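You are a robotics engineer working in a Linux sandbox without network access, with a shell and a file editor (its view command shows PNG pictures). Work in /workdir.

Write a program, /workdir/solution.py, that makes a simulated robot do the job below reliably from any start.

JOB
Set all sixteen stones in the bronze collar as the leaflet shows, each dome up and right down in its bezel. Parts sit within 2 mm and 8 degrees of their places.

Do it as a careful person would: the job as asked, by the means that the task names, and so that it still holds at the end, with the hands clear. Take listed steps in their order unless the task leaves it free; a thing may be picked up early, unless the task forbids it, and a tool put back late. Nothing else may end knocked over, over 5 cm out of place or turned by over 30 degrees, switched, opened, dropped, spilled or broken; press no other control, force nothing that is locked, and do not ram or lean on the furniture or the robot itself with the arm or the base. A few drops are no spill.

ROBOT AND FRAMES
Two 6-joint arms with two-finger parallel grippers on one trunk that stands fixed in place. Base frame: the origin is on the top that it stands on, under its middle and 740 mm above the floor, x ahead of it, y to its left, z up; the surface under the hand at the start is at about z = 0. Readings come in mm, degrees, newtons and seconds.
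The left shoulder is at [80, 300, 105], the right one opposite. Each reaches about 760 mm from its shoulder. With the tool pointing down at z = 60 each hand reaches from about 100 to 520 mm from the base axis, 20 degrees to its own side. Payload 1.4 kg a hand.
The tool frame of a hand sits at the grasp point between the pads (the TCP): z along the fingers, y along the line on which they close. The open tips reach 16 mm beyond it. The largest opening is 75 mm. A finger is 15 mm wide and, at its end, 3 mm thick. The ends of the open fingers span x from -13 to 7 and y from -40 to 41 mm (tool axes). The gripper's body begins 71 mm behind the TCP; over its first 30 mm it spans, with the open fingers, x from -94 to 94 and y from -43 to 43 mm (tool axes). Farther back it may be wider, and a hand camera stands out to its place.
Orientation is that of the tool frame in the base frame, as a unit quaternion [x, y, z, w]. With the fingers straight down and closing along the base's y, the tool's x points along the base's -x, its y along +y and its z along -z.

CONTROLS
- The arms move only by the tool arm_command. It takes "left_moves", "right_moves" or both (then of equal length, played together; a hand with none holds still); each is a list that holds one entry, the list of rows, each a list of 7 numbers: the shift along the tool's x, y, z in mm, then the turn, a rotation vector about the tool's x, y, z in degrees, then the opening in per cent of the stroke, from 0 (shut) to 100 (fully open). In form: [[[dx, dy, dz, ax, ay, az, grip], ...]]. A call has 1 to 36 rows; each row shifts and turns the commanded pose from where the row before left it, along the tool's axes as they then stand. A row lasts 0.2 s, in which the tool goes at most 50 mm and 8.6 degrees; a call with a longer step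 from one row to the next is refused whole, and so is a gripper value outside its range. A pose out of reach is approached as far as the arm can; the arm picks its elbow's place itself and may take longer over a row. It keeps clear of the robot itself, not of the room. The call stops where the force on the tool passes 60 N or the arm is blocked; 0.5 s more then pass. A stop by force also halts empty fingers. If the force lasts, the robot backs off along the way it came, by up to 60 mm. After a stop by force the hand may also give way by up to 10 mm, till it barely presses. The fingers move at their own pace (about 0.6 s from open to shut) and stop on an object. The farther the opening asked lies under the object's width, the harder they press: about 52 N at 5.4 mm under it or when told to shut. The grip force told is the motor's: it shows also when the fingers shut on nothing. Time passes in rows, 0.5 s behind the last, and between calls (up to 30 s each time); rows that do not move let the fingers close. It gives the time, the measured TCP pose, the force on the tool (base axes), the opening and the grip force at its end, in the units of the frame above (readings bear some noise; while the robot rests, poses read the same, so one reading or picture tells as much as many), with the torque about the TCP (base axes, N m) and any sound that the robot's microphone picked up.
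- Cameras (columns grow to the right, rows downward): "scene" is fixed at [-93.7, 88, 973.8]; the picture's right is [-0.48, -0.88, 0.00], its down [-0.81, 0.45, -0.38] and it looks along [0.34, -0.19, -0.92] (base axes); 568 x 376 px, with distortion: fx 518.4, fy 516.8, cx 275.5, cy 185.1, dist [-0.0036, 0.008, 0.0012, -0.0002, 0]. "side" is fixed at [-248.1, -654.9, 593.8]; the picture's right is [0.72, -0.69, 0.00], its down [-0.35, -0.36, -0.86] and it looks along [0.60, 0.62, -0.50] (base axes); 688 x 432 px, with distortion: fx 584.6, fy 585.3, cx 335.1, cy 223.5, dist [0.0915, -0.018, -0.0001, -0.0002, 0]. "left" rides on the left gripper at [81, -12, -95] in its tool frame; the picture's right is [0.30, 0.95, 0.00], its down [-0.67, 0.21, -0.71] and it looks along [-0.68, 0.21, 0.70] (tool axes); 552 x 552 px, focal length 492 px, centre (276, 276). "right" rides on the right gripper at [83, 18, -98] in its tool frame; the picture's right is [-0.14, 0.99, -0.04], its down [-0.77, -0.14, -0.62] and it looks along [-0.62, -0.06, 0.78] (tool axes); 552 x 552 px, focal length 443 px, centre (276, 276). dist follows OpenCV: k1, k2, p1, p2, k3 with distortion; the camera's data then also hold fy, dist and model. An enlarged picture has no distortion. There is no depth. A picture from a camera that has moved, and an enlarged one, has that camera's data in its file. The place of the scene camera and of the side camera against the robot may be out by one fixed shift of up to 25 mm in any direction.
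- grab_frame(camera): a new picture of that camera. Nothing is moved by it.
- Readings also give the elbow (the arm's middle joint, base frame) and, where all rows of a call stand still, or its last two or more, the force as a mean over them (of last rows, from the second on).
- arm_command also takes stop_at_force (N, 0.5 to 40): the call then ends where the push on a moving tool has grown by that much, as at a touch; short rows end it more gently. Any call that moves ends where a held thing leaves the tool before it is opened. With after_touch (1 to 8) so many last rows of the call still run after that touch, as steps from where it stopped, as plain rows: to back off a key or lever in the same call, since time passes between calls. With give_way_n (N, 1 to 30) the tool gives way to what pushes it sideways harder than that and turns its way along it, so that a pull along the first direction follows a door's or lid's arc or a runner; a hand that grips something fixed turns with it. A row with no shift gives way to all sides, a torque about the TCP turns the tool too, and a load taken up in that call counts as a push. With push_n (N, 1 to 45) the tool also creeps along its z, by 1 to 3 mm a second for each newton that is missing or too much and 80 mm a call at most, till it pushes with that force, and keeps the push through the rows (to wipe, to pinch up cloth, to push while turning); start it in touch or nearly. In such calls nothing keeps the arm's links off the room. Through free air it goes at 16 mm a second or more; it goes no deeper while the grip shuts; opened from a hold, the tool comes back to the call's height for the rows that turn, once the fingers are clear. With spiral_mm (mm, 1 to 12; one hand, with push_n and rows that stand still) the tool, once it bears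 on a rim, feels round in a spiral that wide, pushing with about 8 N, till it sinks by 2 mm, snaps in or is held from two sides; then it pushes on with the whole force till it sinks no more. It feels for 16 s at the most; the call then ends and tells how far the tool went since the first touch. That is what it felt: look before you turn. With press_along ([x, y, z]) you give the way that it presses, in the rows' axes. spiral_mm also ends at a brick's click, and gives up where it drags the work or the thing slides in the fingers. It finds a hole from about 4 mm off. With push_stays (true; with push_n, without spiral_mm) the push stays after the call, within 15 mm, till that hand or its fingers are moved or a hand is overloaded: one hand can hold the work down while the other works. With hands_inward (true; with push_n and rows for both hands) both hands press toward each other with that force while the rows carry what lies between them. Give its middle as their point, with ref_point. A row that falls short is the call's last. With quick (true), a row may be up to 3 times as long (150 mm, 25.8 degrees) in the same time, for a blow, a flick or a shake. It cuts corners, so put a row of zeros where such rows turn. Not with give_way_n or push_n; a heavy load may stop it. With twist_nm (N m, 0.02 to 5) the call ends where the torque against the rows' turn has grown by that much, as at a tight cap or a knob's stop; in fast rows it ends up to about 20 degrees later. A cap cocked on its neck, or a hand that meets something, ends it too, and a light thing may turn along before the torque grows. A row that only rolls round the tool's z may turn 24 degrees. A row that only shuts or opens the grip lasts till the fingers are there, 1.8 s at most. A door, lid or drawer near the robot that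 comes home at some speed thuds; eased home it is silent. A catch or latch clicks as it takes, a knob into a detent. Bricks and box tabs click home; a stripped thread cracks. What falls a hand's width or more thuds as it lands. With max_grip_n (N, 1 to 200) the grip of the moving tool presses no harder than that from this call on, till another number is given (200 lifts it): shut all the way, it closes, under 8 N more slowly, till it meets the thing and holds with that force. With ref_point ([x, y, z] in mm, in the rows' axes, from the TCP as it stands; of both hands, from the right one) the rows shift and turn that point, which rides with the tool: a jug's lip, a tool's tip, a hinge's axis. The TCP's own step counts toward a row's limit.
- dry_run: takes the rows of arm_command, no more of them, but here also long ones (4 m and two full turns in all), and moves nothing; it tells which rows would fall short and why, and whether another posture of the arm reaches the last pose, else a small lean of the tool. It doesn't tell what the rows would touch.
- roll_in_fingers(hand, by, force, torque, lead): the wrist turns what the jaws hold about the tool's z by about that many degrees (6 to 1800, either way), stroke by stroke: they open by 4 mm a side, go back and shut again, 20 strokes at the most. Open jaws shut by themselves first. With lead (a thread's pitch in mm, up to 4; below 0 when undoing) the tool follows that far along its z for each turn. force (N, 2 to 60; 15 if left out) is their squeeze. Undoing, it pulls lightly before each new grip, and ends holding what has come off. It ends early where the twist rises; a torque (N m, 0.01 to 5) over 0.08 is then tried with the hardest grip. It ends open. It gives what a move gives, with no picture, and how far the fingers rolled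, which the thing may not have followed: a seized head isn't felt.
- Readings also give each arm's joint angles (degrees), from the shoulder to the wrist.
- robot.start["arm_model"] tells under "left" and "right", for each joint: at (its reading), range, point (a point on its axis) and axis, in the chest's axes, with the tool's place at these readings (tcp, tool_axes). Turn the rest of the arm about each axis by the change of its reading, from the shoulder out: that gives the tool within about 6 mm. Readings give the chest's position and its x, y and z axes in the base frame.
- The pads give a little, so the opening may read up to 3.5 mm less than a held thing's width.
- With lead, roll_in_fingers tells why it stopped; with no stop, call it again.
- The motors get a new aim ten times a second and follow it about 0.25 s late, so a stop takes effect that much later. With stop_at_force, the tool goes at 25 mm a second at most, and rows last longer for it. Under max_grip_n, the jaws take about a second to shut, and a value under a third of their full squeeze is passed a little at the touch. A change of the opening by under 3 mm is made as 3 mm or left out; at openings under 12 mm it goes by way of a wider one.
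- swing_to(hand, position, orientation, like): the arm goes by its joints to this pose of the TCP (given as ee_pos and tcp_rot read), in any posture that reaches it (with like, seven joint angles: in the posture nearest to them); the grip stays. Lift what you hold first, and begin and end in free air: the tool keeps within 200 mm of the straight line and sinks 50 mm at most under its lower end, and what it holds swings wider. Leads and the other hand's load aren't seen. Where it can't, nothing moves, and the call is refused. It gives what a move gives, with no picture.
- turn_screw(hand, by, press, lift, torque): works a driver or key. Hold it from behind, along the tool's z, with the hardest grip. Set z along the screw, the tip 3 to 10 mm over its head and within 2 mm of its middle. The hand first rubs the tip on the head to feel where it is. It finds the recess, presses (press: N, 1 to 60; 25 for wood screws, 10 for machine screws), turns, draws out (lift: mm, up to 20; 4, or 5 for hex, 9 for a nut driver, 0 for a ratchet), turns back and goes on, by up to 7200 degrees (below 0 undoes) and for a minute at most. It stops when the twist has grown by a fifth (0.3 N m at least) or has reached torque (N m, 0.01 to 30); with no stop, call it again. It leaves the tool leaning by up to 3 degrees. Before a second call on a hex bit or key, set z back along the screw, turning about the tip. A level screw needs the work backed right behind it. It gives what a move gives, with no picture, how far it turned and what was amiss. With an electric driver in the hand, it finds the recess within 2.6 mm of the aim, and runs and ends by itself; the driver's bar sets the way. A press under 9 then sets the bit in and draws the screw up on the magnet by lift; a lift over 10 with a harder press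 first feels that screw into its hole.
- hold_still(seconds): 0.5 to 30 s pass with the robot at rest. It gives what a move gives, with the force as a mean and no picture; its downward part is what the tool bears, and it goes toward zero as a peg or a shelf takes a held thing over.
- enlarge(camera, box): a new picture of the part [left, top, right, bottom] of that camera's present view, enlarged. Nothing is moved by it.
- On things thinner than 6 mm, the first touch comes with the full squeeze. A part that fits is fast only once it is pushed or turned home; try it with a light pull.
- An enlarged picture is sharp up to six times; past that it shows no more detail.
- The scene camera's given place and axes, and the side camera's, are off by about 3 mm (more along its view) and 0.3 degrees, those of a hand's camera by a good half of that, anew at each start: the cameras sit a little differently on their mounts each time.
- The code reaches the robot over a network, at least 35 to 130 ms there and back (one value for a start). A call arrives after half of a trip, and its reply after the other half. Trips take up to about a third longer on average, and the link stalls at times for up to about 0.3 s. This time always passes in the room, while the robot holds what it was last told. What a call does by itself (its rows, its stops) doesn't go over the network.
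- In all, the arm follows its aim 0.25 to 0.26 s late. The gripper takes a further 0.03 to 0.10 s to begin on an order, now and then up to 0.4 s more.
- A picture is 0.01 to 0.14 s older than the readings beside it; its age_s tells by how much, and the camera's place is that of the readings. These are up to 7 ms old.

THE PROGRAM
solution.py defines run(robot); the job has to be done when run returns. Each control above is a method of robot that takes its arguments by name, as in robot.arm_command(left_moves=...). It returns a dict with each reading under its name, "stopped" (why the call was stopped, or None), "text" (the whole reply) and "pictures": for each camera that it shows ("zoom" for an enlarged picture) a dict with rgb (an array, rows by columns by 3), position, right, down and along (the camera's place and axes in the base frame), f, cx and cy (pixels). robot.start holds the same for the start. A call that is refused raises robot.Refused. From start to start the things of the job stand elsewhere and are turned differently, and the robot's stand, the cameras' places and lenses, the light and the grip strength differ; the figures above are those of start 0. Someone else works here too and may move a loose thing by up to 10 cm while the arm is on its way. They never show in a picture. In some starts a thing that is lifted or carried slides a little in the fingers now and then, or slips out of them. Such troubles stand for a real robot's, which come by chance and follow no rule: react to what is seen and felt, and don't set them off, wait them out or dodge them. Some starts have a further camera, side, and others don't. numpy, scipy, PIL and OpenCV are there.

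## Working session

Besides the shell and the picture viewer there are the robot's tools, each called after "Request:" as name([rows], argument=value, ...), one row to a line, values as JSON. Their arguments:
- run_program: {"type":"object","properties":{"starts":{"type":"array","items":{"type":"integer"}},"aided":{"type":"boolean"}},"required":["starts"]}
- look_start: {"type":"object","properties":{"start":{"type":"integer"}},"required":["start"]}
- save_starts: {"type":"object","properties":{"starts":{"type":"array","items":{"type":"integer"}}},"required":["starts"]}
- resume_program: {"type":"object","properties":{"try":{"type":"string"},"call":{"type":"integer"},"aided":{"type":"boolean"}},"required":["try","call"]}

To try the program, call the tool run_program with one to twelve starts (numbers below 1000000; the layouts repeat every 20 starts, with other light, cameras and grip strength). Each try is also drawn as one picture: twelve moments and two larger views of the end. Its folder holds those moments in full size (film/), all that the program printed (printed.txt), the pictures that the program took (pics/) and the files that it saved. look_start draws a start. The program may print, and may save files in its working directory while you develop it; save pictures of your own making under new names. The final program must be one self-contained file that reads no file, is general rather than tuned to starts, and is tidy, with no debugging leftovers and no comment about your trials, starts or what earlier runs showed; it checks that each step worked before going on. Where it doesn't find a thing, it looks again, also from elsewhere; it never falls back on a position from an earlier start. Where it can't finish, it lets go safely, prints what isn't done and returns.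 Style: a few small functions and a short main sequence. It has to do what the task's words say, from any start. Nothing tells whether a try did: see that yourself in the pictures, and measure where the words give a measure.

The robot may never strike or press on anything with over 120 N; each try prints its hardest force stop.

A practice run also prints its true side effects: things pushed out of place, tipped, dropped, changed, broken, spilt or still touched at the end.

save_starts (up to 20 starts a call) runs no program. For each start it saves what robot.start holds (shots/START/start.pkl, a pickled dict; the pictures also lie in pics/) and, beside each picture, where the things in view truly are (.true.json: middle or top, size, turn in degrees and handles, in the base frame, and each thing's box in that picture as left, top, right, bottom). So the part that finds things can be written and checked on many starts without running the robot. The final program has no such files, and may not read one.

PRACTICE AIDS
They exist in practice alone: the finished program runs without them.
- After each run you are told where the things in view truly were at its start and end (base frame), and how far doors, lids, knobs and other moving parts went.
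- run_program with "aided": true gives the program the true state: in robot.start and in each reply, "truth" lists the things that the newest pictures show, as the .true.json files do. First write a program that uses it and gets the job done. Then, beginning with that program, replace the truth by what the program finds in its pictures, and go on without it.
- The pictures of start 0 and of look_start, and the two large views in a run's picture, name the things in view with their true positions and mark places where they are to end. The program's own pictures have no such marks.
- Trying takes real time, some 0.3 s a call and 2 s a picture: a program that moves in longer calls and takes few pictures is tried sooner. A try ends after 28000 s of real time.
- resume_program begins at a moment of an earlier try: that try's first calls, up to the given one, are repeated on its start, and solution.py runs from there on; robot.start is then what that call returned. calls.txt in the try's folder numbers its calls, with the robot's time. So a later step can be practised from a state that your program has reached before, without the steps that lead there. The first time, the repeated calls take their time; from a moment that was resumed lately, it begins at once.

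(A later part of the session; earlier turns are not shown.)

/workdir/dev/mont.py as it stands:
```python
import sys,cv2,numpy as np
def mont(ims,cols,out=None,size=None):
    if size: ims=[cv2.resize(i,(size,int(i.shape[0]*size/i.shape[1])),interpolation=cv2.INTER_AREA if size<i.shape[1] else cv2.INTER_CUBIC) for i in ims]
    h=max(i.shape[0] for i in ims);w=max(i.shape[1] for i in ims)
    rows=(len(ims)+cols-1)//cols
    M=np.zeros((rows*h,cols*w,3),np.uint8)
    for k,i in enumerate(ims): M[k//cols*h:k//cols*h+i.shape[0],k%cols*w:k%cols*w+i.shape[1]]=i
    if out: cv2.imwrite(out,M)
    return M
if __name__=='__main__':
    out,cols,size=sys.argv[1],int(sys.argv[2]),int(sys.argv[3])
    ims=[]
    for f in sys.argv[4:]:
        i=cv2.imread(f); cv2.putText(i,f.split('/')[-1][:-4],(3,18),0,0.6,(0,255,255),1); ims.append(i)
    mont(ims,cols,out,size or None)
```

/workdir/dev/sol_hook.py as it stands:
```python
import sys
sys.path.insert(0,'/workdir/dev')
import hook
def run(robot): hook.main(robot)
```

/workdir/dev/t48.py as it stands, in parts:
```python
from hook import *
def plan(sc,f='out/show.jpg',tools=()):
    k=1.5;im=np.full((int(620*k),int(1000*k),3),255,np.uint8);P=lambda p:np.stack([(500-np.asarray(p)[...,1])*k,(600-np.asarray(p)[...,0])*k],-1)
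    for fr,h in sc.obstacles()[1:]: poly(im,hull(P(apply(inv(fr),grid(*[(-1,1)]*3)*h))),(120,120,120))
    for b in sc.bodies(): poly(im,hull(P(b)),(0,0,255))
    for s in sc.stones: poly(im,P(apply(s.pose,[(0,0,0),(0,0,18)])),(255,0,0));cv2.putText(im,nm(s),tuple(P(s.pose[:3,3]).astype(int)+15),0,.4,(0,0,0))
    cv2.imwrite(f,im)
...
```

Request:
run_program(starts=[200,201,202,203,204,205,206,207,208,209])

```text
start 200: the program ran to its end; ended at 1803 s after 1426 calls; force stops 0; side effects: none; picture: runs/027_start200/film.png
truly, at the start (base frame, mm): collar setting block middle [294.0, -38.0, 19.0], turned -84.0 degrees; carnelian oval middle [148.0, 177.0, 17.0], turned -125.0 degrees; amethyst oval middle [219.0, -274.0, 17.0], turned -155.0 degrees; malachite drop middle [401.0, -381.0, 8.0], turned -92.0 degrees; turquoise drop middle [258.0, -247.0, 17.0], turned -69.0 degrees; large lapis drop middle [308.0, 192.0, 17.0], turned 122.0 degrees; turquoise drop middle [325.0, -328.0, 17.0], turned -104.0 degrees; malachite drop middle [320.0, -273.0, 17.0], turned -162.0 degrees; amethyst oval middle [156.0, 278.0, 8.0], turned -154.0 degrees; carnelian oval middle [358.0, 209.0, 17.0], turned 5.0 degrees; malachite cabochon middle [410.0, -200.0, 8.0], turned 129.0 degrees; lapis square middle [149.0, 236.0, 17.0], turned 130.0 degrees; amber square middle [241.0, -310.0, 17.0], turned 94.0 degrees; howlite hexagon middle [391.0, -263.0, 17.0], turned 80.0 degrees; amber square middle [346.0, 249.0, 17.0], turned -178.0 degrees; lapis square middle [337.0, 274.0, 17.0], turned -46.0 degrees
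truly, at the end (base frame, mm): collar setting block middle [294.0, -38.0, 19.0], turned -84.0 degrees; carnelian oval middle [349.0, -144.0, 41.0], turned 179.0 degrees; amethyst oval middle [288.0, 62.0, 41.0], turned -147.0 degrees; malachite drop middle [274.0, -115.0, 41.0], turned -42.0 degrees; turquoise drop middle [250.0, -82.0, 41.0], turned -63.0 degrees; large lapis drop middle [238.0, -44.0, 41.0], turned -84.0 degrees; turquoise drop middle [241.0, -3.0, 41.0], turned -105.0 degrees; malachite drop middle [258.0, 34.0, 41.0], turned -126.0 degrees; amethyst oval middle [309.0, -137.0, 41.0], turned 159.0 degrees; carnelian oval middle [327.0, 78.0, 41.0], turned -168.0 degrees; malachite cabochon middle [346.0, -103.0, 41.0], turned -64.0 degrees; lapis square middle [314.0, -94.0, 41.0], turned 150.0 degrees; amber square middle [283.0, -6.0, 41.0], turned -111.0 degrees; howlite hexagon middle [279.0, -39.0, 41.0], turned -144.0 degrees; amber square middle [289.0, -70.0, 41.0], turned -57.0 degrees; lapis square middle [302.0, 21.0, 41.0], turned -48.0 degrees
All sixteen stones are set.

start 201: the program ran to its end; ended at 1719 s after 1392 calls; force stops 0; side effects: none; picture: runs/027_start201/film.png
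truly, at the start (base frame, mm): collar setting block middle [284.0, -57.0, 16.0], turned 8.0 degrees; carnelian oval middle [389.0, 222.0, 14.0], turned 129.0 degrees; amethyst oval middle [306.0, -364.0, 10.0], turned -18.0 degrees; malachite drop middle [228.0, -325.0, 14.0], turned -59.0 degrees; turquoise drop middle [378.0, 181.0, 14.0], turned -19.0 degrees; large lapis drop middle [421.0, 278.0, 14.0], turned -88.0 degrees; turquoise drop middle [224.0, 327.0, 6.0], turned 61.0 degrees; malachite drop middle [405.0, -218.0, 10.0], turned 12.0 degrees; amethyst oval middle [357.0, -348.0, 14.0], turned -31.0 degrees; carnelian oval middle [301.0, -332.0, 14.0], turned 44.0 degrees; malachite cabochon middle [388.0, 264.0, 14.0], turned -107.0 degrees; lapis square middle [340.0, 174.0, 14.0], turned 44.0 degrees; amber square middle [268.0, -257.0, 14.0], turned 104.0 degrees; howlite hexagon middle [393.0, -309.0, 14.0], turned 175.0 degrees; amber square middle [238.0, 184.0, 14.0], turned -128.0 degrees; lapis square middle [326.0, -271.0, 14.0], turned 159.0 degrees
truly, at the end (base frame, mm): collar setting block middle [284.0, -57.0, 16.0], turned 8.0 degrees; carnelian oval middle [379.0, -5.0, 36.0], turned 92.0 degrees; amethyst oval middle [373.0, -41.0, 36.0], turned 71.0 degrees; malachite drop middle [221.0, -91.0, 36.0], turned -35.0 degrees; turquoise drop middle [255.0, -106.0, 36.0], turned -12.0 degrees; large lapis drop middle [291.0, -107.0, 36.0], turned 8.0 degrees; turquoise drop middle [326.0, -97.0, 36.0], turned 29.0 degrees; malachite drop middle [355.0, -73.0, 36.0], turned 50.0 degrees; amethyst oval middle [195.0, -65.0, 36.0], turned -55.0 degrees; carnelian oval middle [179.0, -31.0, 36.0], turned 104.0 degrees; malachite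 cabochon middle [342.0, -9.0, 36.0], turned -71.0 degrees; lapis square middle [334.0, -38.0, 36.0], turned 62.0 degrees; amber square middle [256.0, -69.0, 36.0], turned 160.0 degrees; howlite hexagon middle [287.0, -71.0, 36.0], turned -112.0 degrees; amber square middle [315.0, -61.0, 36.0], turned -55.0 degrees; lapis square middle [231.0, -52.0, 36.0], turned 134.0 degrees
All sixteen stones are set.

start 202: the program ran to its end; ended at 1726 s after 1383 calls; force stops 0; side effects: none; picture: runs/027_start202/film.png
truly, at the start (base frame, mm): collar setting block middle [306.0, -99.0, 14.0], turned -91.0 degrees; carnelian oval middle [364.0, 153.0, 13.0], turned 78.0 degrees; amethyst oval middle [288.0, -397.0, 13.0], turned 89.0 degrees; malachite drop middle [352.0, -386.0, 13.0], turned 157.0 degrees; turquoise drop middle [336.0, -321.0, 13.0], turned -74.0 degrees; large lapis drop middle [439.0, 231.0, 4.0], turned 133.0 degrees; turquoise drop middle [227.0, -380.0, 13.0], turned 115.0 degrees; malachite drop middle [373.0, 100.0, 13.0], turned 41.0 degrees; amethyst oval middle [217.0, -315.0, 13.0], turned 98.0 degrees; carnelian oval middle [189.0, 94.0, 4.0], turned 23.0 degrees; malachite cabochon middle [446.0, -390.0, 4.0], turned 45.0 degrees; lapis square middle [256.0, 221.0, 13.0], turned -126.0 degrees; amber square middle [320.0, 132.0, 13.0], turned -133.0 degrees; howlite hexagon middle [294.0, -358.0, 13.0], turned -127.0 degrees; amber square middle [277.0, -306.0, 13.0], turned -28.0 degrees; lapis square middle [191.0, 138.0, 4.0], turned 172.0 degrees
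truly, at the end (base frame, mm): collar setting block middle [306.0, -99.0, 14.0], turned -91.0 degrees; carnelian oval middle [348.0, 5.0, 35.0], turned 5.0 degrees; amethyst oval middle [311.0, -6.0, 35.0], turned -154.0 degrees; malachite drop middle [281.0, -29.0, 35.0], turned -133.0 degrees; turquoise drop middle [260.0, -61.0, 35.0], turned -113.0 degrees; large lapis drop middle [253.0, -98.0, 35.0], turned -91.0 degrees; turquoise drop middle [259.0, -136.0, 35.0], turned -72.0 degrees; malachite drop middle [279.0, -169.0, 35.0], turned -49.0 degrees; amethyst oval middle [309.0, -193.0, 35.0], turned 152.0 degrees; carnelian oval middle [346.0, -204.0, 35.0], turned -7.0 degrees; malachite cabochon middle [348.0, -33.0, 35.0], turned -5.0 degrees; lapis square middle [320.0, -45.0, 35.0], turned -55.0 degrees; amber square middle [297.0, -130.0, 35.0], turned 116.0 degrees; howlite hexagon middle [291.0, -99.0, 35.0], turned -31.0 degrees; amber square middle [298.0, -69.0, 35.0], turned -28.0 degrees; lapis square middle [318.0, -154.0, 35.0], turned 53.0 degrees
All sixteen stones are set.

start 203: the program ran to its end; ended at 1726 s after 1300 calls; force stops 0; side effects: none; picture: runs/027_start203/film.png
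truly, at the start (base frame, mm): collar setting block middle [323.0, -13.0, 11.0], turned -87.0 degrees; carnelian oval middle [450.0, -259.0, 8.0], turned -73.0 degrees; amethyst oval middle [413.0, -338.0, 0.0], turned 46.0 degrees; malachite drop middle [271.0, 205.0, 8.0], turned 14.0 degrees; turquoise drop middle [305.0, -312.0, 8.0], turned 178.0 degrees; large lapis drop middle [348.0, 312.0, 0.0], turned 79.0 degrees; turquoise drop middle [313.0, -262.0, 8.0], turned 175.0 degrees; malachite drop middle [254.0, -208.0, 8.0], turned -14.0 degrees; amethyst oval middle [427.0, 262.0, 8.0], turned 147.0 degrees; carnelian oval middle [195.0, 163.0, 0.0], turned 173.0 degrees; malachite cabochon middle [359.0, -218.0, 8.0], turned -72.0 degrees; lapis square middle [461.0, -335.0, 0.0], turned -130.0 degrees; amber square middle [282.0, 308.0, 3.0], turned -39.0 degrees; howlite hexagon middle [366.0, -350.0, 1.0], turned 28.0 degrees; amber square middle [359.0, 186.0, 8.0], turned 5.0 degrees; lapis square middle [237.0, 176.0, 8.0], turned 90.0 degrees
truly, at the end (base frame, mm): collar setting block middle [323.0, -13.0, 11.0], turned -87.0 degrees; carnelian oval middle [360.0, 99.0, 33.0], turned 9.0 degrees; amethyst oval middle [332.0, -112.0, 33.0], turned 156.0 degrees; malachite drop middle [298.0, -89.0, 33.0], turned -45.0 degrees; turquoise drop middle [272.0, 25.0, 33.0], turned -108.0 degrees; large lapis drop middle [266.0, -15.0, 33.0], turned -87.0 degrees; turquoise drop middle [276.0, -55.0, 33.0], turned -66.0 degrees; malachite drop middle [292.0, 59.0, 33.0], turned -130.0 degrees; amethyst oval middle [322.0, 86.0, 33.0], turned 31.0 degrees; carnelian oval middle [371.0, -121.0, 33.0], turned -4.0 degrees; malachite cabochon middle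 [370.0, -81.0, 33.0], turned -76.0 degrees; lapis square middle [339.0, -70.0, 33.0], turned -33.0 degrees; amber square middle [316.0, -45.0, 33.0], turned 120.0 degrees; howlite hexagon middle [307.0, -14.0, 33.0], turned -147.0 degrees; amber square middle [313.0, 18.0, 33.0], turned 66.0 degrees; lapis square middle [333.0, 45.0, 33.0], turned 39.0 degrees
lapis large drop: the fingers did not get round the stone
lapis large drop: a move ended early: stopped in row 12 (left hand): the held thing left the tool; the commanded pose is now the measured one
All sixteen stones are set.

start 204: the program ran to its end; ended at 1663 s after 1284 calls; force stops 0; side effects: none; picture: runs/027_start204/film.png
truly, at the start (base frame, mm): collar setting block middle [299.0, 58.0, 8.0], turned -178.0 degrees; amethyst oval middle [390.0, -179.0, 7.0], turned -49.0 degrees; carnelian oval middle [385.0, -100.0, 7.0], turned -124.0 degrees; malachite drop middle [332.0, -159.0, 7.0], turned 125.0 degrees; turquoise drop middle [481.0, -227.0, -2.0], turned 160.0 degrees; large lapis drop middle [379.0, 382.0, 7.0], turned -16.0 degrees; turquoise drop middle [228.0, 344.0, -2.0], turned 48.0 degrees; malachite drop middle [286.0, -146.0, 7.0], turned -55.0 degrees; carnelian oval middle [406.0, 318.0, 7.0], turned -119.0 degrees; amethyst oval middle [451.0, 413.0, -2.0], turned -98.0 degrees; malachite cabochon middle [323.0, -237.0, -2.0], turned -54.0 degrees; lapis square middle [274.0, 385.0, 7.0], turned 54.0 degrees; amber square middle [241.0, 293.0, 7.0], turned 151.0 degrees; howlite hexagon middle [422.0, -151.0, 7.0], turned 61.0 degrees; amber square middle [450.0, -134.0, 7.0], turned 154.0 degrees; lapis square middle [343.0, 355.0,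 7.0], turned -110.0 degrees
truly, at the end (base frame, mm): collar setting block middle [299.0, 58.0, 8.0], turned -178.0 degrees; amethyst oval middle [203.0, 17.0, 27.0], turned -95.0 degrees; carnelian oval middle [212.0, 51.0, 27.0], turned 66.0 degrees; malachite drop middle [233.0, 80.0, 27.0], turned -136.0 degrees; turquoise drop middle [332.0, 102.0, 27.0], turned 161.0 degrees; large lapis drop middle [297.0, 107.0, 27.0], turned -178.0 degrees; turquoise drop middle [262.0, 100.0, 27.0], turned -157.0 degrees; malachite drop middle [363.0, 84.0, 27.0], turned 139.0 degrees; carnelian oval middle [386.0, 57.0, 27.0], turned -61.0 degrees; amethyst oval middle [397.0, 24.0, 27.0], turned -82.0 degrees; malachite cabochon middle [362.0, 22.0, 27.0], turned -38.0 degrees; lapis square middle [248.0, 45.0, 27.0], turned 56.0 degrees; amber square middle [327.0, 67.0, 27.0], turned 155.0 degrees; howlite hexagon middle [298.0, 72.0, 27.0], turned 62.0 degrees; amber square middle [270.0, 64.0, 27.0], turned -151.0 degrees; lapis square middle [350.0, 48.0, 27.0], turned 128.0 degrees
All sixteen stones are set.

start 205: the program ran to its end; ended at 1557 s after 1334 calls; force stops 0; side effects: none; picture: runs/027_start205/film.png
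truly, at the start (base frame, mm): collar setting block middle [318.0, -28.0, 16.0], turned -86.0 degrees; carnelian oval middle [306.0, -336.0, 15.0], turned 57.0 degrees; amethyst oval middle [358.0, -342.0, 15.0], turned -19.0 degrees; malachite drop middle [210.0, -317.0, 15.0], turned -161.0 degrees; turquoise drop middle [432.0, 265.0, 15.0], turned -168.0 degrees; large lapis drop middle [399.0, 170.0, 15.0], turned 47.0 degrees; turquoise drop middle [400.0, 232.0, 15.0], turned -84.0 degrees; malachite drop middle [213.0, -232.0, 15.0], turned 122.0 degrees; amethyst oval middle [367.0, -260.0, 15.0], turned -71.0 degrees; carnelian oval middle [197.0, 208.0, 6.0], turned -19.0 degrees; malachite cabochon middle [257.0, 247.0, 15.0], turned -124.0 degrees; lapis square middle [258.0, -284.0, 15.0], turned 127.0 degrees; amber square middle [326.0, 176.0, 15.0], turned 11.0 degrees; howlite hexagon middle [416.0, -309.0, 15.0], turned 101.0 degrees; amber square middle [296.0, 198.0, 15.0], turned 178.0 degrees; lapis square middle [330.0, -311.0, 15.0], turned 105.0 degrees
truly, at the end (base frame, mm): collar setting block middle [318.0, -28.0, 16.0], turned -86.0 degrees; carnelian oval middle [351.0, 75.0, 36.0], turned -171.0 degrees; amethyst oval middle [328.0, -117.0, 36.0], turned -23.0 degrees; malachite drop middle [298.0, -96.0, 36.0], turned -44.0 degrees; turquoise drop middle [277.0, -67.0, 36.0], turned -64.0 degrees; large lapis drop middle [268.0, -32.0, 36.0], turned -87.0 degrees; turquoise drop middle [272.0, 5.0, 36.0], turned -108.0 degrees; malachite drop middle [289.0, 38.0, 36.0], turned -129.0 degrees; amethyst oval middle [317.0, 62.0, 36.0], turned -149.0 degrees; carnelian oval middle [364.0, -126.0, 36.0], turned -2.0 degrees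; malachite cabochon middle [354.0, 38.0, 36.0], turned -171.0 degrees; lapis square middle [334.0, -79.0, 36.0], turned 148.0 degrees; amber square middle [312.0, -58.0, 36.0], turned -59.0 degrees; howlite hexagon middle [304.0, -29.0, 36.0], turned 153.0 degrees; amber square middle [309.0, 1.0, 36.0], turned 157.0 degrees; lapis square middle [327.0, 24.0, 36.0], turned 39.0 degrees
howlite hexagon: the fingers did not get round the stone
All sixteen stones are set.

start 206: the program ran to its end; ended at 1994 s after 1628 calls; force stops 0; side effects: none; picture: runs/027_start206/film.png
truly, at the start (base frame, mm): collar setting block middle [287.0, -12.0, 13.0], turned 171.0 degrees; carnelian oval middle [339.0, -240.0, 10.0], turned 11.0 degrees; amethyst oval middle [412.0, 215.0, 10.0], turned 96.0 degrees; malachite drop middle [400.0, -259.0, 10.0], turned -28.0 degrees; turquoise drop middle [287.0, -181.0, 1.0], turned -165.0 degrees; large lapis drop middle [223.0, 325.0, 1.0], turned 0.0 degrees; turquoise drop middle [198.0, 169.0, 1.0], turned -49.0 degrees; malachite drop middle [234.0, -243.0, 10.0], turned -27.0 degrees; amethyst oval middle [440.0, 326.0, 1.0], turned 29.0 degrees; carnelian oval middle [220.0, -288.0, 10.0], turned -30.0 degrees; malachite cabochon middle [355.0, -295.0, 10.0], turned 47.0 degrees; lapis square middle [439.0, -185.0, 1.0], turned 1.0 degrees; amber square middle [228.0, 185.0, 10.0], turned 133.0 degrees; howlite hexagon middle [450.0, -229.0, 1.0], turned 44.0 degrees; amber square middle [312.0, 168.0, 1.0], turned -9.0 degrees; lapis square middle [402.0, 260.0, 10.0], turned -40.0 degrees
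truly, at the end (base frame, mm): collar setting block middle [287.0, -12.0, 13.0], turned 171.0 degrees; carnelian oval middle [171.0, -37.0, 35.0], turned 75.0 degrees; amethyst oval middle [385.0, -32.0, 35.0], turned -71.0 degrees; malachite drop middle [219.0, 27.0, 35.0], turned -148.0 degrees; turquoise drop middle [256.0, 43.0, 35.0], turned -168.0 degrees; large lapis drop middle [296.0, 44.0, 35.0], turned 171.0 degrees; turquoise drop middle [334.0, 30.0, 35.0], turned 149.0 degrees; malachite drop middle [366.0, 4.0, 35.0], turned 129.0 degrees; amethyst oval middle [189.0, 0.0, 35.0], turned 52.0 degrees; carnelian oval middle [389.0, -72.0, 35.0], turned -93.0 degrees; malachite cabochon middle [350.0, -66.0, 35.0], turned -7.0 degrees; lapis square middle [342.0, -34.0, 35.0], turned -63.0 degrees; amber square middle [257.0, 2.0, 35.0], turned 18.0 degrees; howlite hexagon middle [290.0, 4.0, 35.0], turned 111.0 degrees; amber square middle [321.0, -9.0, 35.0], turned 54.0 degrees; lapis square middle [229.0, -15.0, 35.0], turned -135.0 degrees
malachite drop: the stone does not go into its bezel
malachite drop: a move ended early: stopped in row 18 (right hand): the held thing left the tool; the commanded pose is now the measured one
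carnelian oval: the stone no longer lies as it did
All sixteen stones are set.

start 207: the program ran to its end; ended at 1586 s after 1236 calls; force stops 0; side effects: none; picture: runs/027_start207/film.png
truly, at the start (base frame, mm): collar setting block middle [317.0, -124.0, 14.0], turned -97.0 degrees; carnelian oval middle [327.0, -445.0, 5.0], turned -74.0 degrees; amethyst oval middle [281.0, -316.0, 14.0], turned 75.0 degrees; malachite drop middle [361.0, -419.0, 14.0], turned 143.0 degrees; turquoise drop middle [207.0, -350.0, 14.0], turned 160.0 degrees; large lapis drop middle [329.0, 170.0, 14.0], turned -2.0 degrees; turquoise drop middle [290.0, 184.0, 14.0], turned 57.0 degrees; malachite drop middle [391.0, 130.0, 14.0], turned -48.0 degrees; amethyst oval middle [332.0, -342.0, 14.0], turned 130.0 degrees; carnelian oval middle [388.0, 61.0, 5.0], turned 61.0 degrees; malachite cabochon middle [362.0, -351.0, 14.0], turned -7.0 degrees; lapis square middle [446.0, -394.0, 5.0], turned 5.0 degrees; amber square middle [219.0, 211.0, 5.0], turned 26.0 degrees; howlite hexagon middle [406.0, -329.0, 14.0], turned -30.0 degrees; amber square middle [449.0, 187.0, 5.0], turned -179.0 degrees; lapis square middle [343.0, 125.0, 14.0], turned 149.0 degrees
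truly, at the end (base frame, mm): collar setting block middle [317.0, -124.0, 14.0], turned -97.0 degrees; carnelian oval middle [343.0, -225.0, 34.0], turned -13.0 degrees; amethyst oval middle [332.0, -39.0, 34.0], turned -161.0 degrees; malachite drop middle [302.0, -57.0, 34.0], turned -139.0 degrees; turquoise drop middle [280.0, -84.0, 34.0], turned -119.0 degrees; large lapis drop middle [268.0, -118.0, 34.0], turned -98.0 degrees; turquoise drop middle [271.0, -153.0, 34.0], turned -76.0 degrees; malachite drop middle [285.0, -185.0, 34.0], turned -55.0 degrees; amethyst oval middle [311.0, -210.0, 34.0], turned 147.0 degrees; carnelian oval middle [367.0, -33.0, 34.0], turned -1.0 degrees; malachite cabochon middle [363.0, -68.0, 34.0], turned 119.0 degrees; lapis square middle [335.0, -75.0, 34.0], turned 29.0 degrees; amber square middle [314.0, -95.0, 34.0], turned 56.0 degrees; howlite hexagon middle [303.0, -122.0, 34.0], turned 23.0 degrees; amber square middle [307.0, -151.0, 34.0], turned 110.0 degrees; lapis square middle [322.0, -175.0, 34.0], turned 137.0 degrees
All sixteen stones are set.

start 208: the program ran to its end; ended at 1875 s after 1521 calls; force stops 0; side effects: none; picture: runs/027_start208/film.png
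truly, at the start (base frame, mm): collar setting block middle [296.0, -102.0, 17.0], turned -90.0 degrees; amethyst oval middle [343.0, -368.0, 15.0], turned -12.0 degrees; carnelian oval middle [205.0, -357.0, 15.0], turned -174.0 degrees; malachite drop middle [234.0, -383.0, 15.0], turned 83.0 degrees; turquoise drop middle [188.0, 132.0, 15.0], turned -95.0 degrees; large lapis drop middle [308.0, 201.0, 15.0], turned -99.0 degrees; turquoise drop middle [165.0, 211.0, 5.0], turned -100.0 degrees; malachite drop middle [284.0, -412.0, 15.0], turned -75.0 degrees; carnelian oval middle [395.0, -376.0, 15.0], turned -91.0 degrees; amethyst oval middle [391.0, 216.0, 15.0], turned -86.0 degrees; malachite cabochon middle [253.0, 109.0, 15.0], turned 3.0 degrees; lapis square middle [313.0, -334.0, 15.0], turned 173.0 degrees; amber square middle [270.0, 138.0, 15.0], turned -136.0 degrees; howlite hexagon middle [337.0, -404.0, 15.0], turned -64.0 degrees; amber square middle [323.0, 74.0, 5.0], turned -37.0 degrees; lapis square middle [272.0, -375.0, 15.0], turned -169.0 degrees
truly, at the end (base frame, mm): collar setting block middle [296.0, -102.0, 17.0], turned -90.0 degrees; amethyst oval middle [341.0, -214.0, 39.0], turned 173.0 degrees; carnelian oval middle [301.0, -202.0, 39.0], turned 153.0 degrees; malachite drop middle [268.0, -27.0, 39.0], turned -132.0 degrees; turquoise drop middle [246.0, -63.0, 39.0], turned -111.0 degrees; large lapis drop middle [239.0, -103.0, 39.0], turned -90.0 degrees; turquoise drop middle [247.0, -143.0, 39.0], turned -69.0 degrees; malachite drop middle [268.0, -178.0, 39.0], turned -47.0 degrees; carnelian oval middle [300.0, -2.0, 39.0], turned 28.0 degrees; amethyst oval middle [339.0, 10.0, 39.0], turned -174.0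 degrees; malachite cabochon middle [340.0, -31.0, 39.0], turned -103.0 degrees; lapis square middle [309.0, -160.0, 39.0], turned 144.0 degrees; amber square middle [287.0, -70.0, 39.0], turned -27.0 degrees; howlite hexagon middle [280.0, -103.0, 39.0], turned -29.0 degrees; amber square middle [288.0, -135.0, 39.0], turned 117.0 degrees; lapis square middle [309.0, -44.0, 39.0], turned -54.0 degrees
malachite cabochon: the fingers did not get round the stone
turquoise drop: the stone no longer lies as it did
All sixteen stones are set.

start 209: the program ran to its end; ended at 2894 s after 2114 calls; force stops 0; side effects: none; picture: runs/027_start209/film.png
truly, at the start (base frame, mm): collar setting block middle [298.0, -95.0, 13.0], turned -96.0 degrees; carnelian oval middle [177.0, -346.0, 11.0], turned 141.0 degrees; amethyst oval middle [257.0, -298.0, 3.0], turned -132.0 degrees; malachite drop middle [312.0, -423.0, 11.0], turned -155.0 degrees; turquoise drop middle [310.0, -338.0, 11.0], turned -31.0 degrees; large lapis drop middle [363.0, 196.0, 10.0], turned -174.0 degrees; turquoise drop middle [295.0, 147.0, 11.0], turned -34.0 degrees; malachite drop middle [170.0, -414.0, 11.0], turned -145.0 degrees; amethyst oval middle [333.0, 70.0, 11.0], turned 106.0 degrees; carnelian oval middle [367.0, 143.0, 11.0], turned 142.0 degrees; malachite cabochon middle [250.0, -383.0, 11.0], turned -174.0 degrees; lapis square middle [412.0, -393.0, 3.0], turned -171.0 degrees; amber square middle [320.0, 207.0, 3.0], turned -129.0 degrees; howlite hexagon middle [369.0, -431.0, 11.0], turned -42.0 degrees; amber square middle [217.0, 194.0, 3.0], turned 125.0 degrees; lapis square middle [422.0, 217.0, 3.0], turned 37.0 degrees
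truly, at the end (base frame, mm): collar setting block middle [298.0, -96.0, 13.0], turned -97.0 degrees; carnelian oval middle [347.0, -4.0, 32.0], turned 180.0 degrees; amethyst oval middle [292.0, -182.0, 32.0], turned -33.0 degrees; malachite drop middle [281.0, -28.0, 32.0], turned -138.0 degrees; turquoise drop middle [259.0, -56.0, 32.0], turned -118.0 degrees; large lapis drop middle [249.0, -90.0, 32.0], turned -96.0 degrees; turquoise drop middle [252.0, -126.0, 32.0], turned -75.0 degrees; malachite drop middle [267.0, -157.0, 32.0], turned -53.0 degrees; carnelian oval middle [325.0, -196.0, 32.0], turned 168.0 degrees; malachite cabochon middle [343.0, -39.0, 32.0], turned 142.0 degrees; lapis square middle [304.0, -147.0, 32.0], turned 137.0 degrees; amber square middle [288.0, -123.0, 32.0], turned -160.0 degrees; howlite hexagon middle [284.0, -94.0, 32.0], turned 83.0 degrees; amber square middle [294.0, -67.0, 32.0], turned 146.0 degrees; lapis square middle [315.0, -47.0, 32.0], turned -150.0 degrees; malachite cabochon middle [329.0, -161.0, 32.0], turned -122.0 degrees
set_all: not all stones are seated
lapis square: the fingers missed the stone
lapis square: the fingers missed the stone
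lapis square: the fingers missed the stone
lapis square: the fingers missed the stone
lapis square: the fingers missed the stone
lapis square: the fingers missed the stone
lapis square: the fingers missed the stone
lapis square: the fingers missed the stone
All sixteen stones are set.
```

View /workdir/runs/027_start209/film.png

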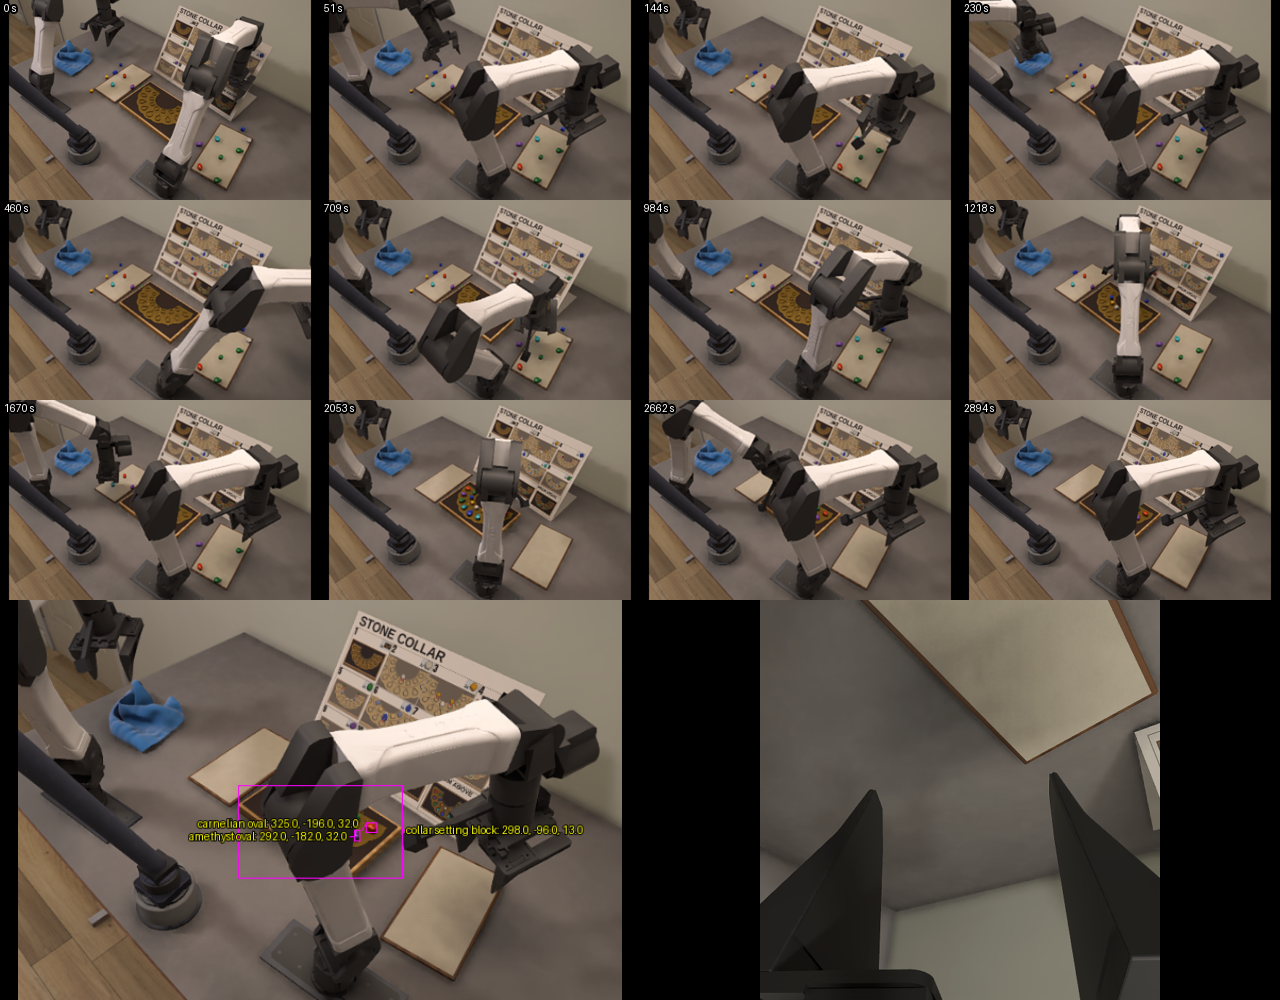

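```bash
cd /workdir; ls runs/027_start209/pics | grep -c png; ls runs/027_start209/pics | sort -n | tail -4; ls runs/027_start209/film; cat runs/027_start209/pics/$(ls runs/027_start209/pics | sort -n | grep json | tail -1) | head -c 1500; cat dev/ld.py
```

```text
491
2185_zoom.json
2185_zoom.png
2186_zoom.json
2186_zoom.png
00_0s.png
01_51s.png
02_144s.png
03_230s.png
04_460s.png
05_709s.png
06_984s.png
07_1218s.png
08_1670s.png
09_2053s.png
10_2662s.png
11_2894s.png
{"position": [198.0, 110.5, 286.1], "right": [0.934, 0.3388, 0.1135], "down": [0.106, -0.5661, 0.8175], "along": [0.3412, -0.7515, -0.5647], "f": 3079.4, "cx": 264.0, "cy": 414.0, "age_s": 0.023}import sys;sys.path.insert(0,'/workdir/dev')
from core import *
from mont import mont
import pickle,glob,time
np.set_printoptions(precision=2, suppress=True, linewidth=200)
def load(f): return pickle.load(open(f,'rb'))
def mkview(e,white=np.ones(3)):
    v=View(dict(rgb=cv2.imdecode(e['png'],1),f=e['f'],cx=e['c'][0],cy=e['c'][1]),e['camera'],white)
    v.tool=e['tool'];v.hide([apply(v.tool,b) for b in finger_bodies(e['width'])],1.0);return v
def bgr(v): return np.ascontiguousarray(np.clip(v.rgb,0,255).astype(np.uint8)[:,:,::-1])
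def poly(im,uv,col=(0,255,0),closed=True): cv2.polylines(im,[np.round((np.clip(uv,-5e3,5e3)-.5)*16).astype(np.int32)],closed,col,1,cv2.LINE_AA,4)
FILES=sorted(glob.glob('/workdir/runs/00[78]*/log.pkl'))
CUTS=[LARGE_DROP,HEXAGON,SQUARE,ROUND,OVAL,DROP]
def cutof(n): return LARGE_DROP if 'large' in n else next(c for c in CUTS if n.endswith(c.name))
def kindof(n): return n.replace('large ','').split()[0]
def whites(d):
    W={}
    for e in d['log']:
        if e['tag']=='leaflet' and e['hand'] not in W:
            v=mkview(e);p=cv2.blur(v.rgb,(3,3)).reshape(-1,3);p=p[p.max(1)<250];m=p.min(1)
            w=np.median(p[m>np.percentile(m,93)],0);W[e['hand']]=w/w.mean()
    return W
def stones_of(d):
    W=whites(d);G={}
    for e in d['log']:
        if e['tag']=='stone': G.setdefault(tuple(e['truth']['centre']),[]).append(e)
    for es in G.values():
        yield es[0]['truth'],es[0]['p'],[mkview(e,W[e['hand']]) for e in es]
def draw(v,body,T,size=200,r=20,txt=None):
    im=bgr(v);poly(im,hull(v.project(apply(T,body))),(255,0,255));poly(im,v.project(apply(T,[(0,0,0),(0,0,14)])),(0,255,255))
    c=v.project(T[:3,3]);k=size/(2*r*v.px_per_mm(T[:3,3]))
    im=cv2.warpAffine(cv2.GaussianBlur(im,(0,0),max(.01,.4/k)),np.array([[k,0,size/2-k*c[0]],[0,k,size/2-k*c[1]]]),(size,size))
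    if txt: cv2.putText(im,txt,(2,12),0,.42,(0,255,255),1)
    return im
import json
def picview(p,white=np.ones(3)):
    j=json.load(open(p[:-4]+'.json'));j['rgb']=cv2.imread(p)[:,:,::-1];return View(j,camera_pose(j),white)
```

```bash
cd /workdir && cat > dev/pics.py <<'E'
from ld import *
run,size=sys.argv[1],int(sys.argv[2])
F=sorted(glob.glob('/workdir/runs/%s/pics/*zoom.png'%run),key=lambda p:int(p.split('/')[-1][:-9]))
C=[l.split() for l in open('/workdir/runs/%s/calls.txt'%run) if 'enlarge' in l][-len(F):]
a,b=int(sys.argv[3]),int(sys.argv[4]);ims=[]
for f,c in zip(F,C):
    if a<=int(c[0])<=b:
        im=cv2.resize(cv2.imread(f),(size,size),interpolation=cv2.INTER_AREA);cv2.putText(im,c[0],(3,12),0,.42,(0,255,255),1);ims.append(im)
print(len(ims));mont(ims,min(len(ims),1600//size),'out/show.jpg')
E
awk '$2>1990 && $2<2000' runs/027_start209/calls.txt | head -2; python dev/pics.py 027_start209 133 1590 1900
```

```text
1456 1991.1 s arm_command
1457 1992.1 s arm_command
57
```

View /workdir/out/show.jpg

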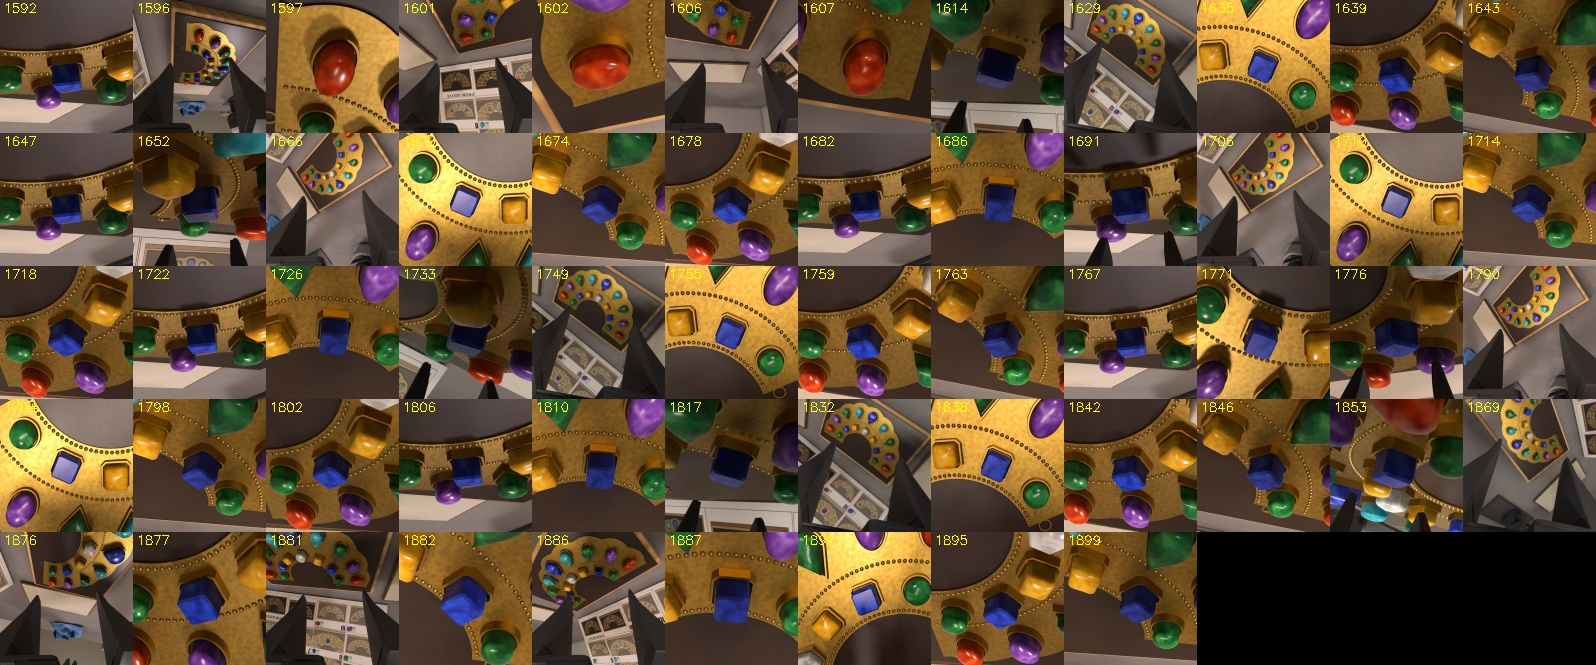

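```bash
cd /workdir && python dev/pics.py 027_start209 133 1900 2200; cp out/show.jpg out/show2.jpg;  python dev/pics.py 027_start209 160 760 960
```

```text
60
30
```

View /workdir/out/show2.jpg

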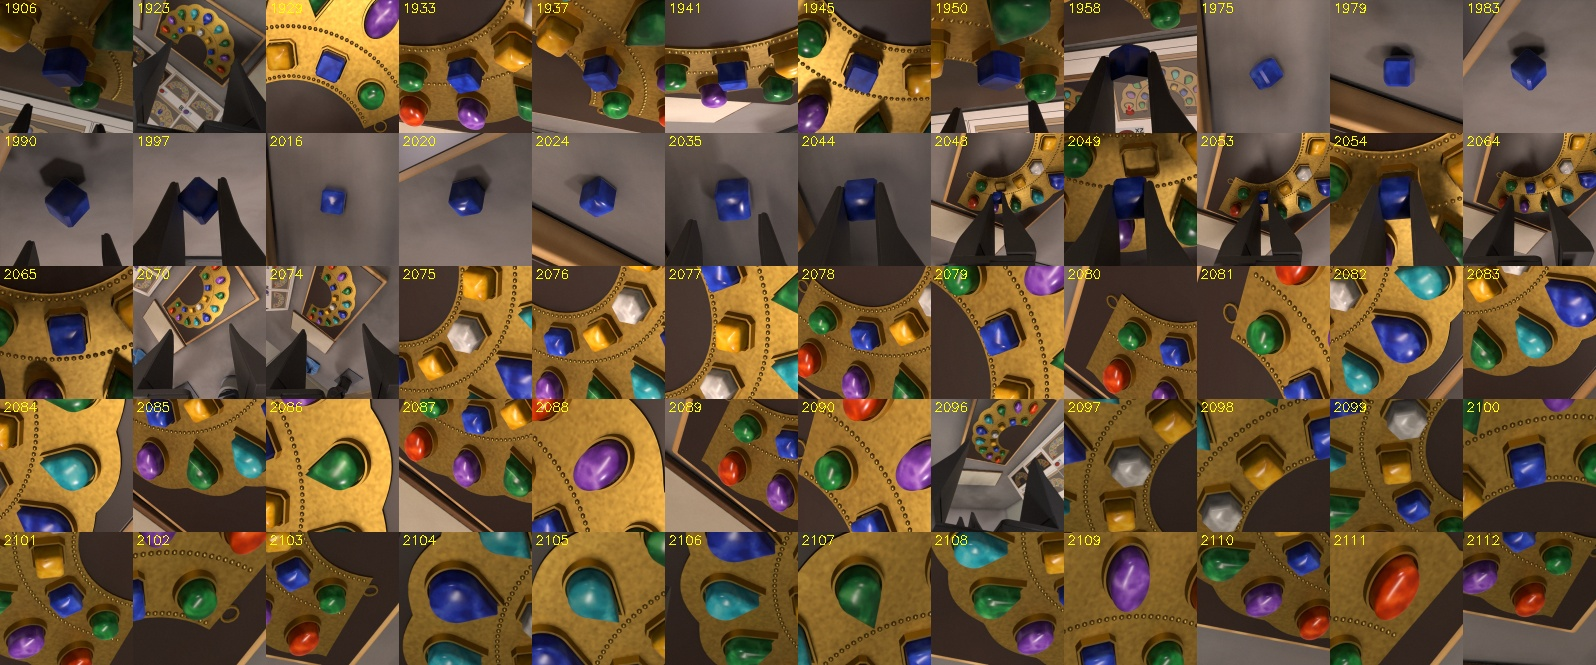

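View /workdir/out/show.jpg

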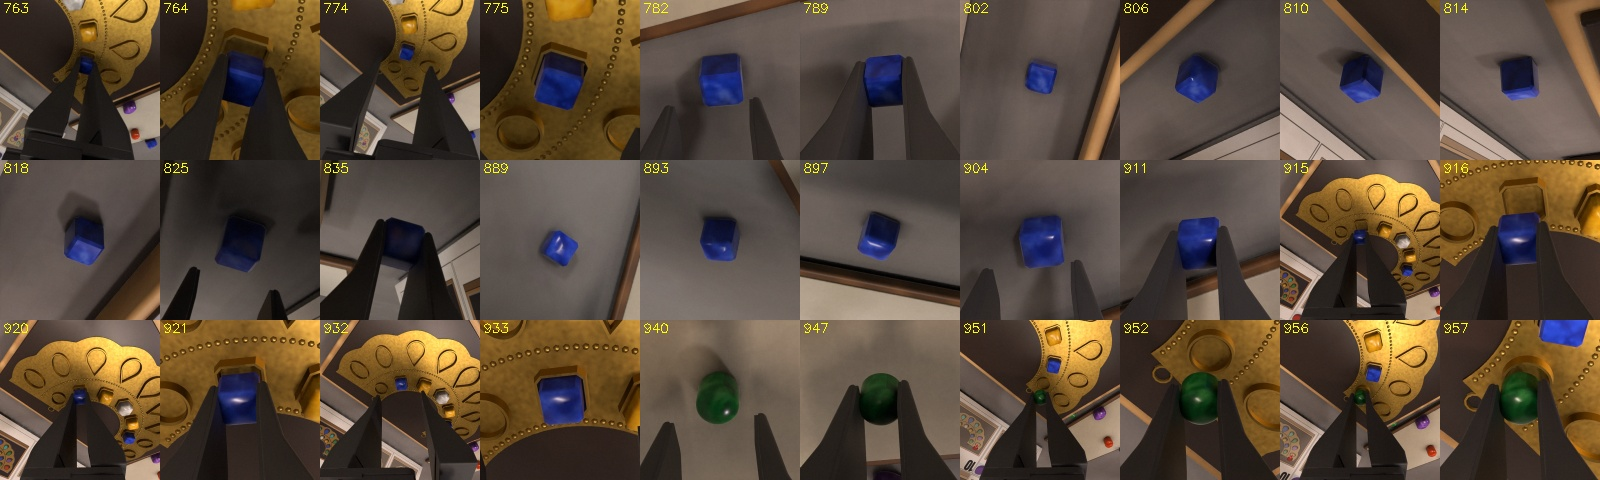

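```bash
cd /workdir && cp solution.py bak/solution_027.py && cp dev/sol_hook.py solution.py
```

```text
(no output)
```

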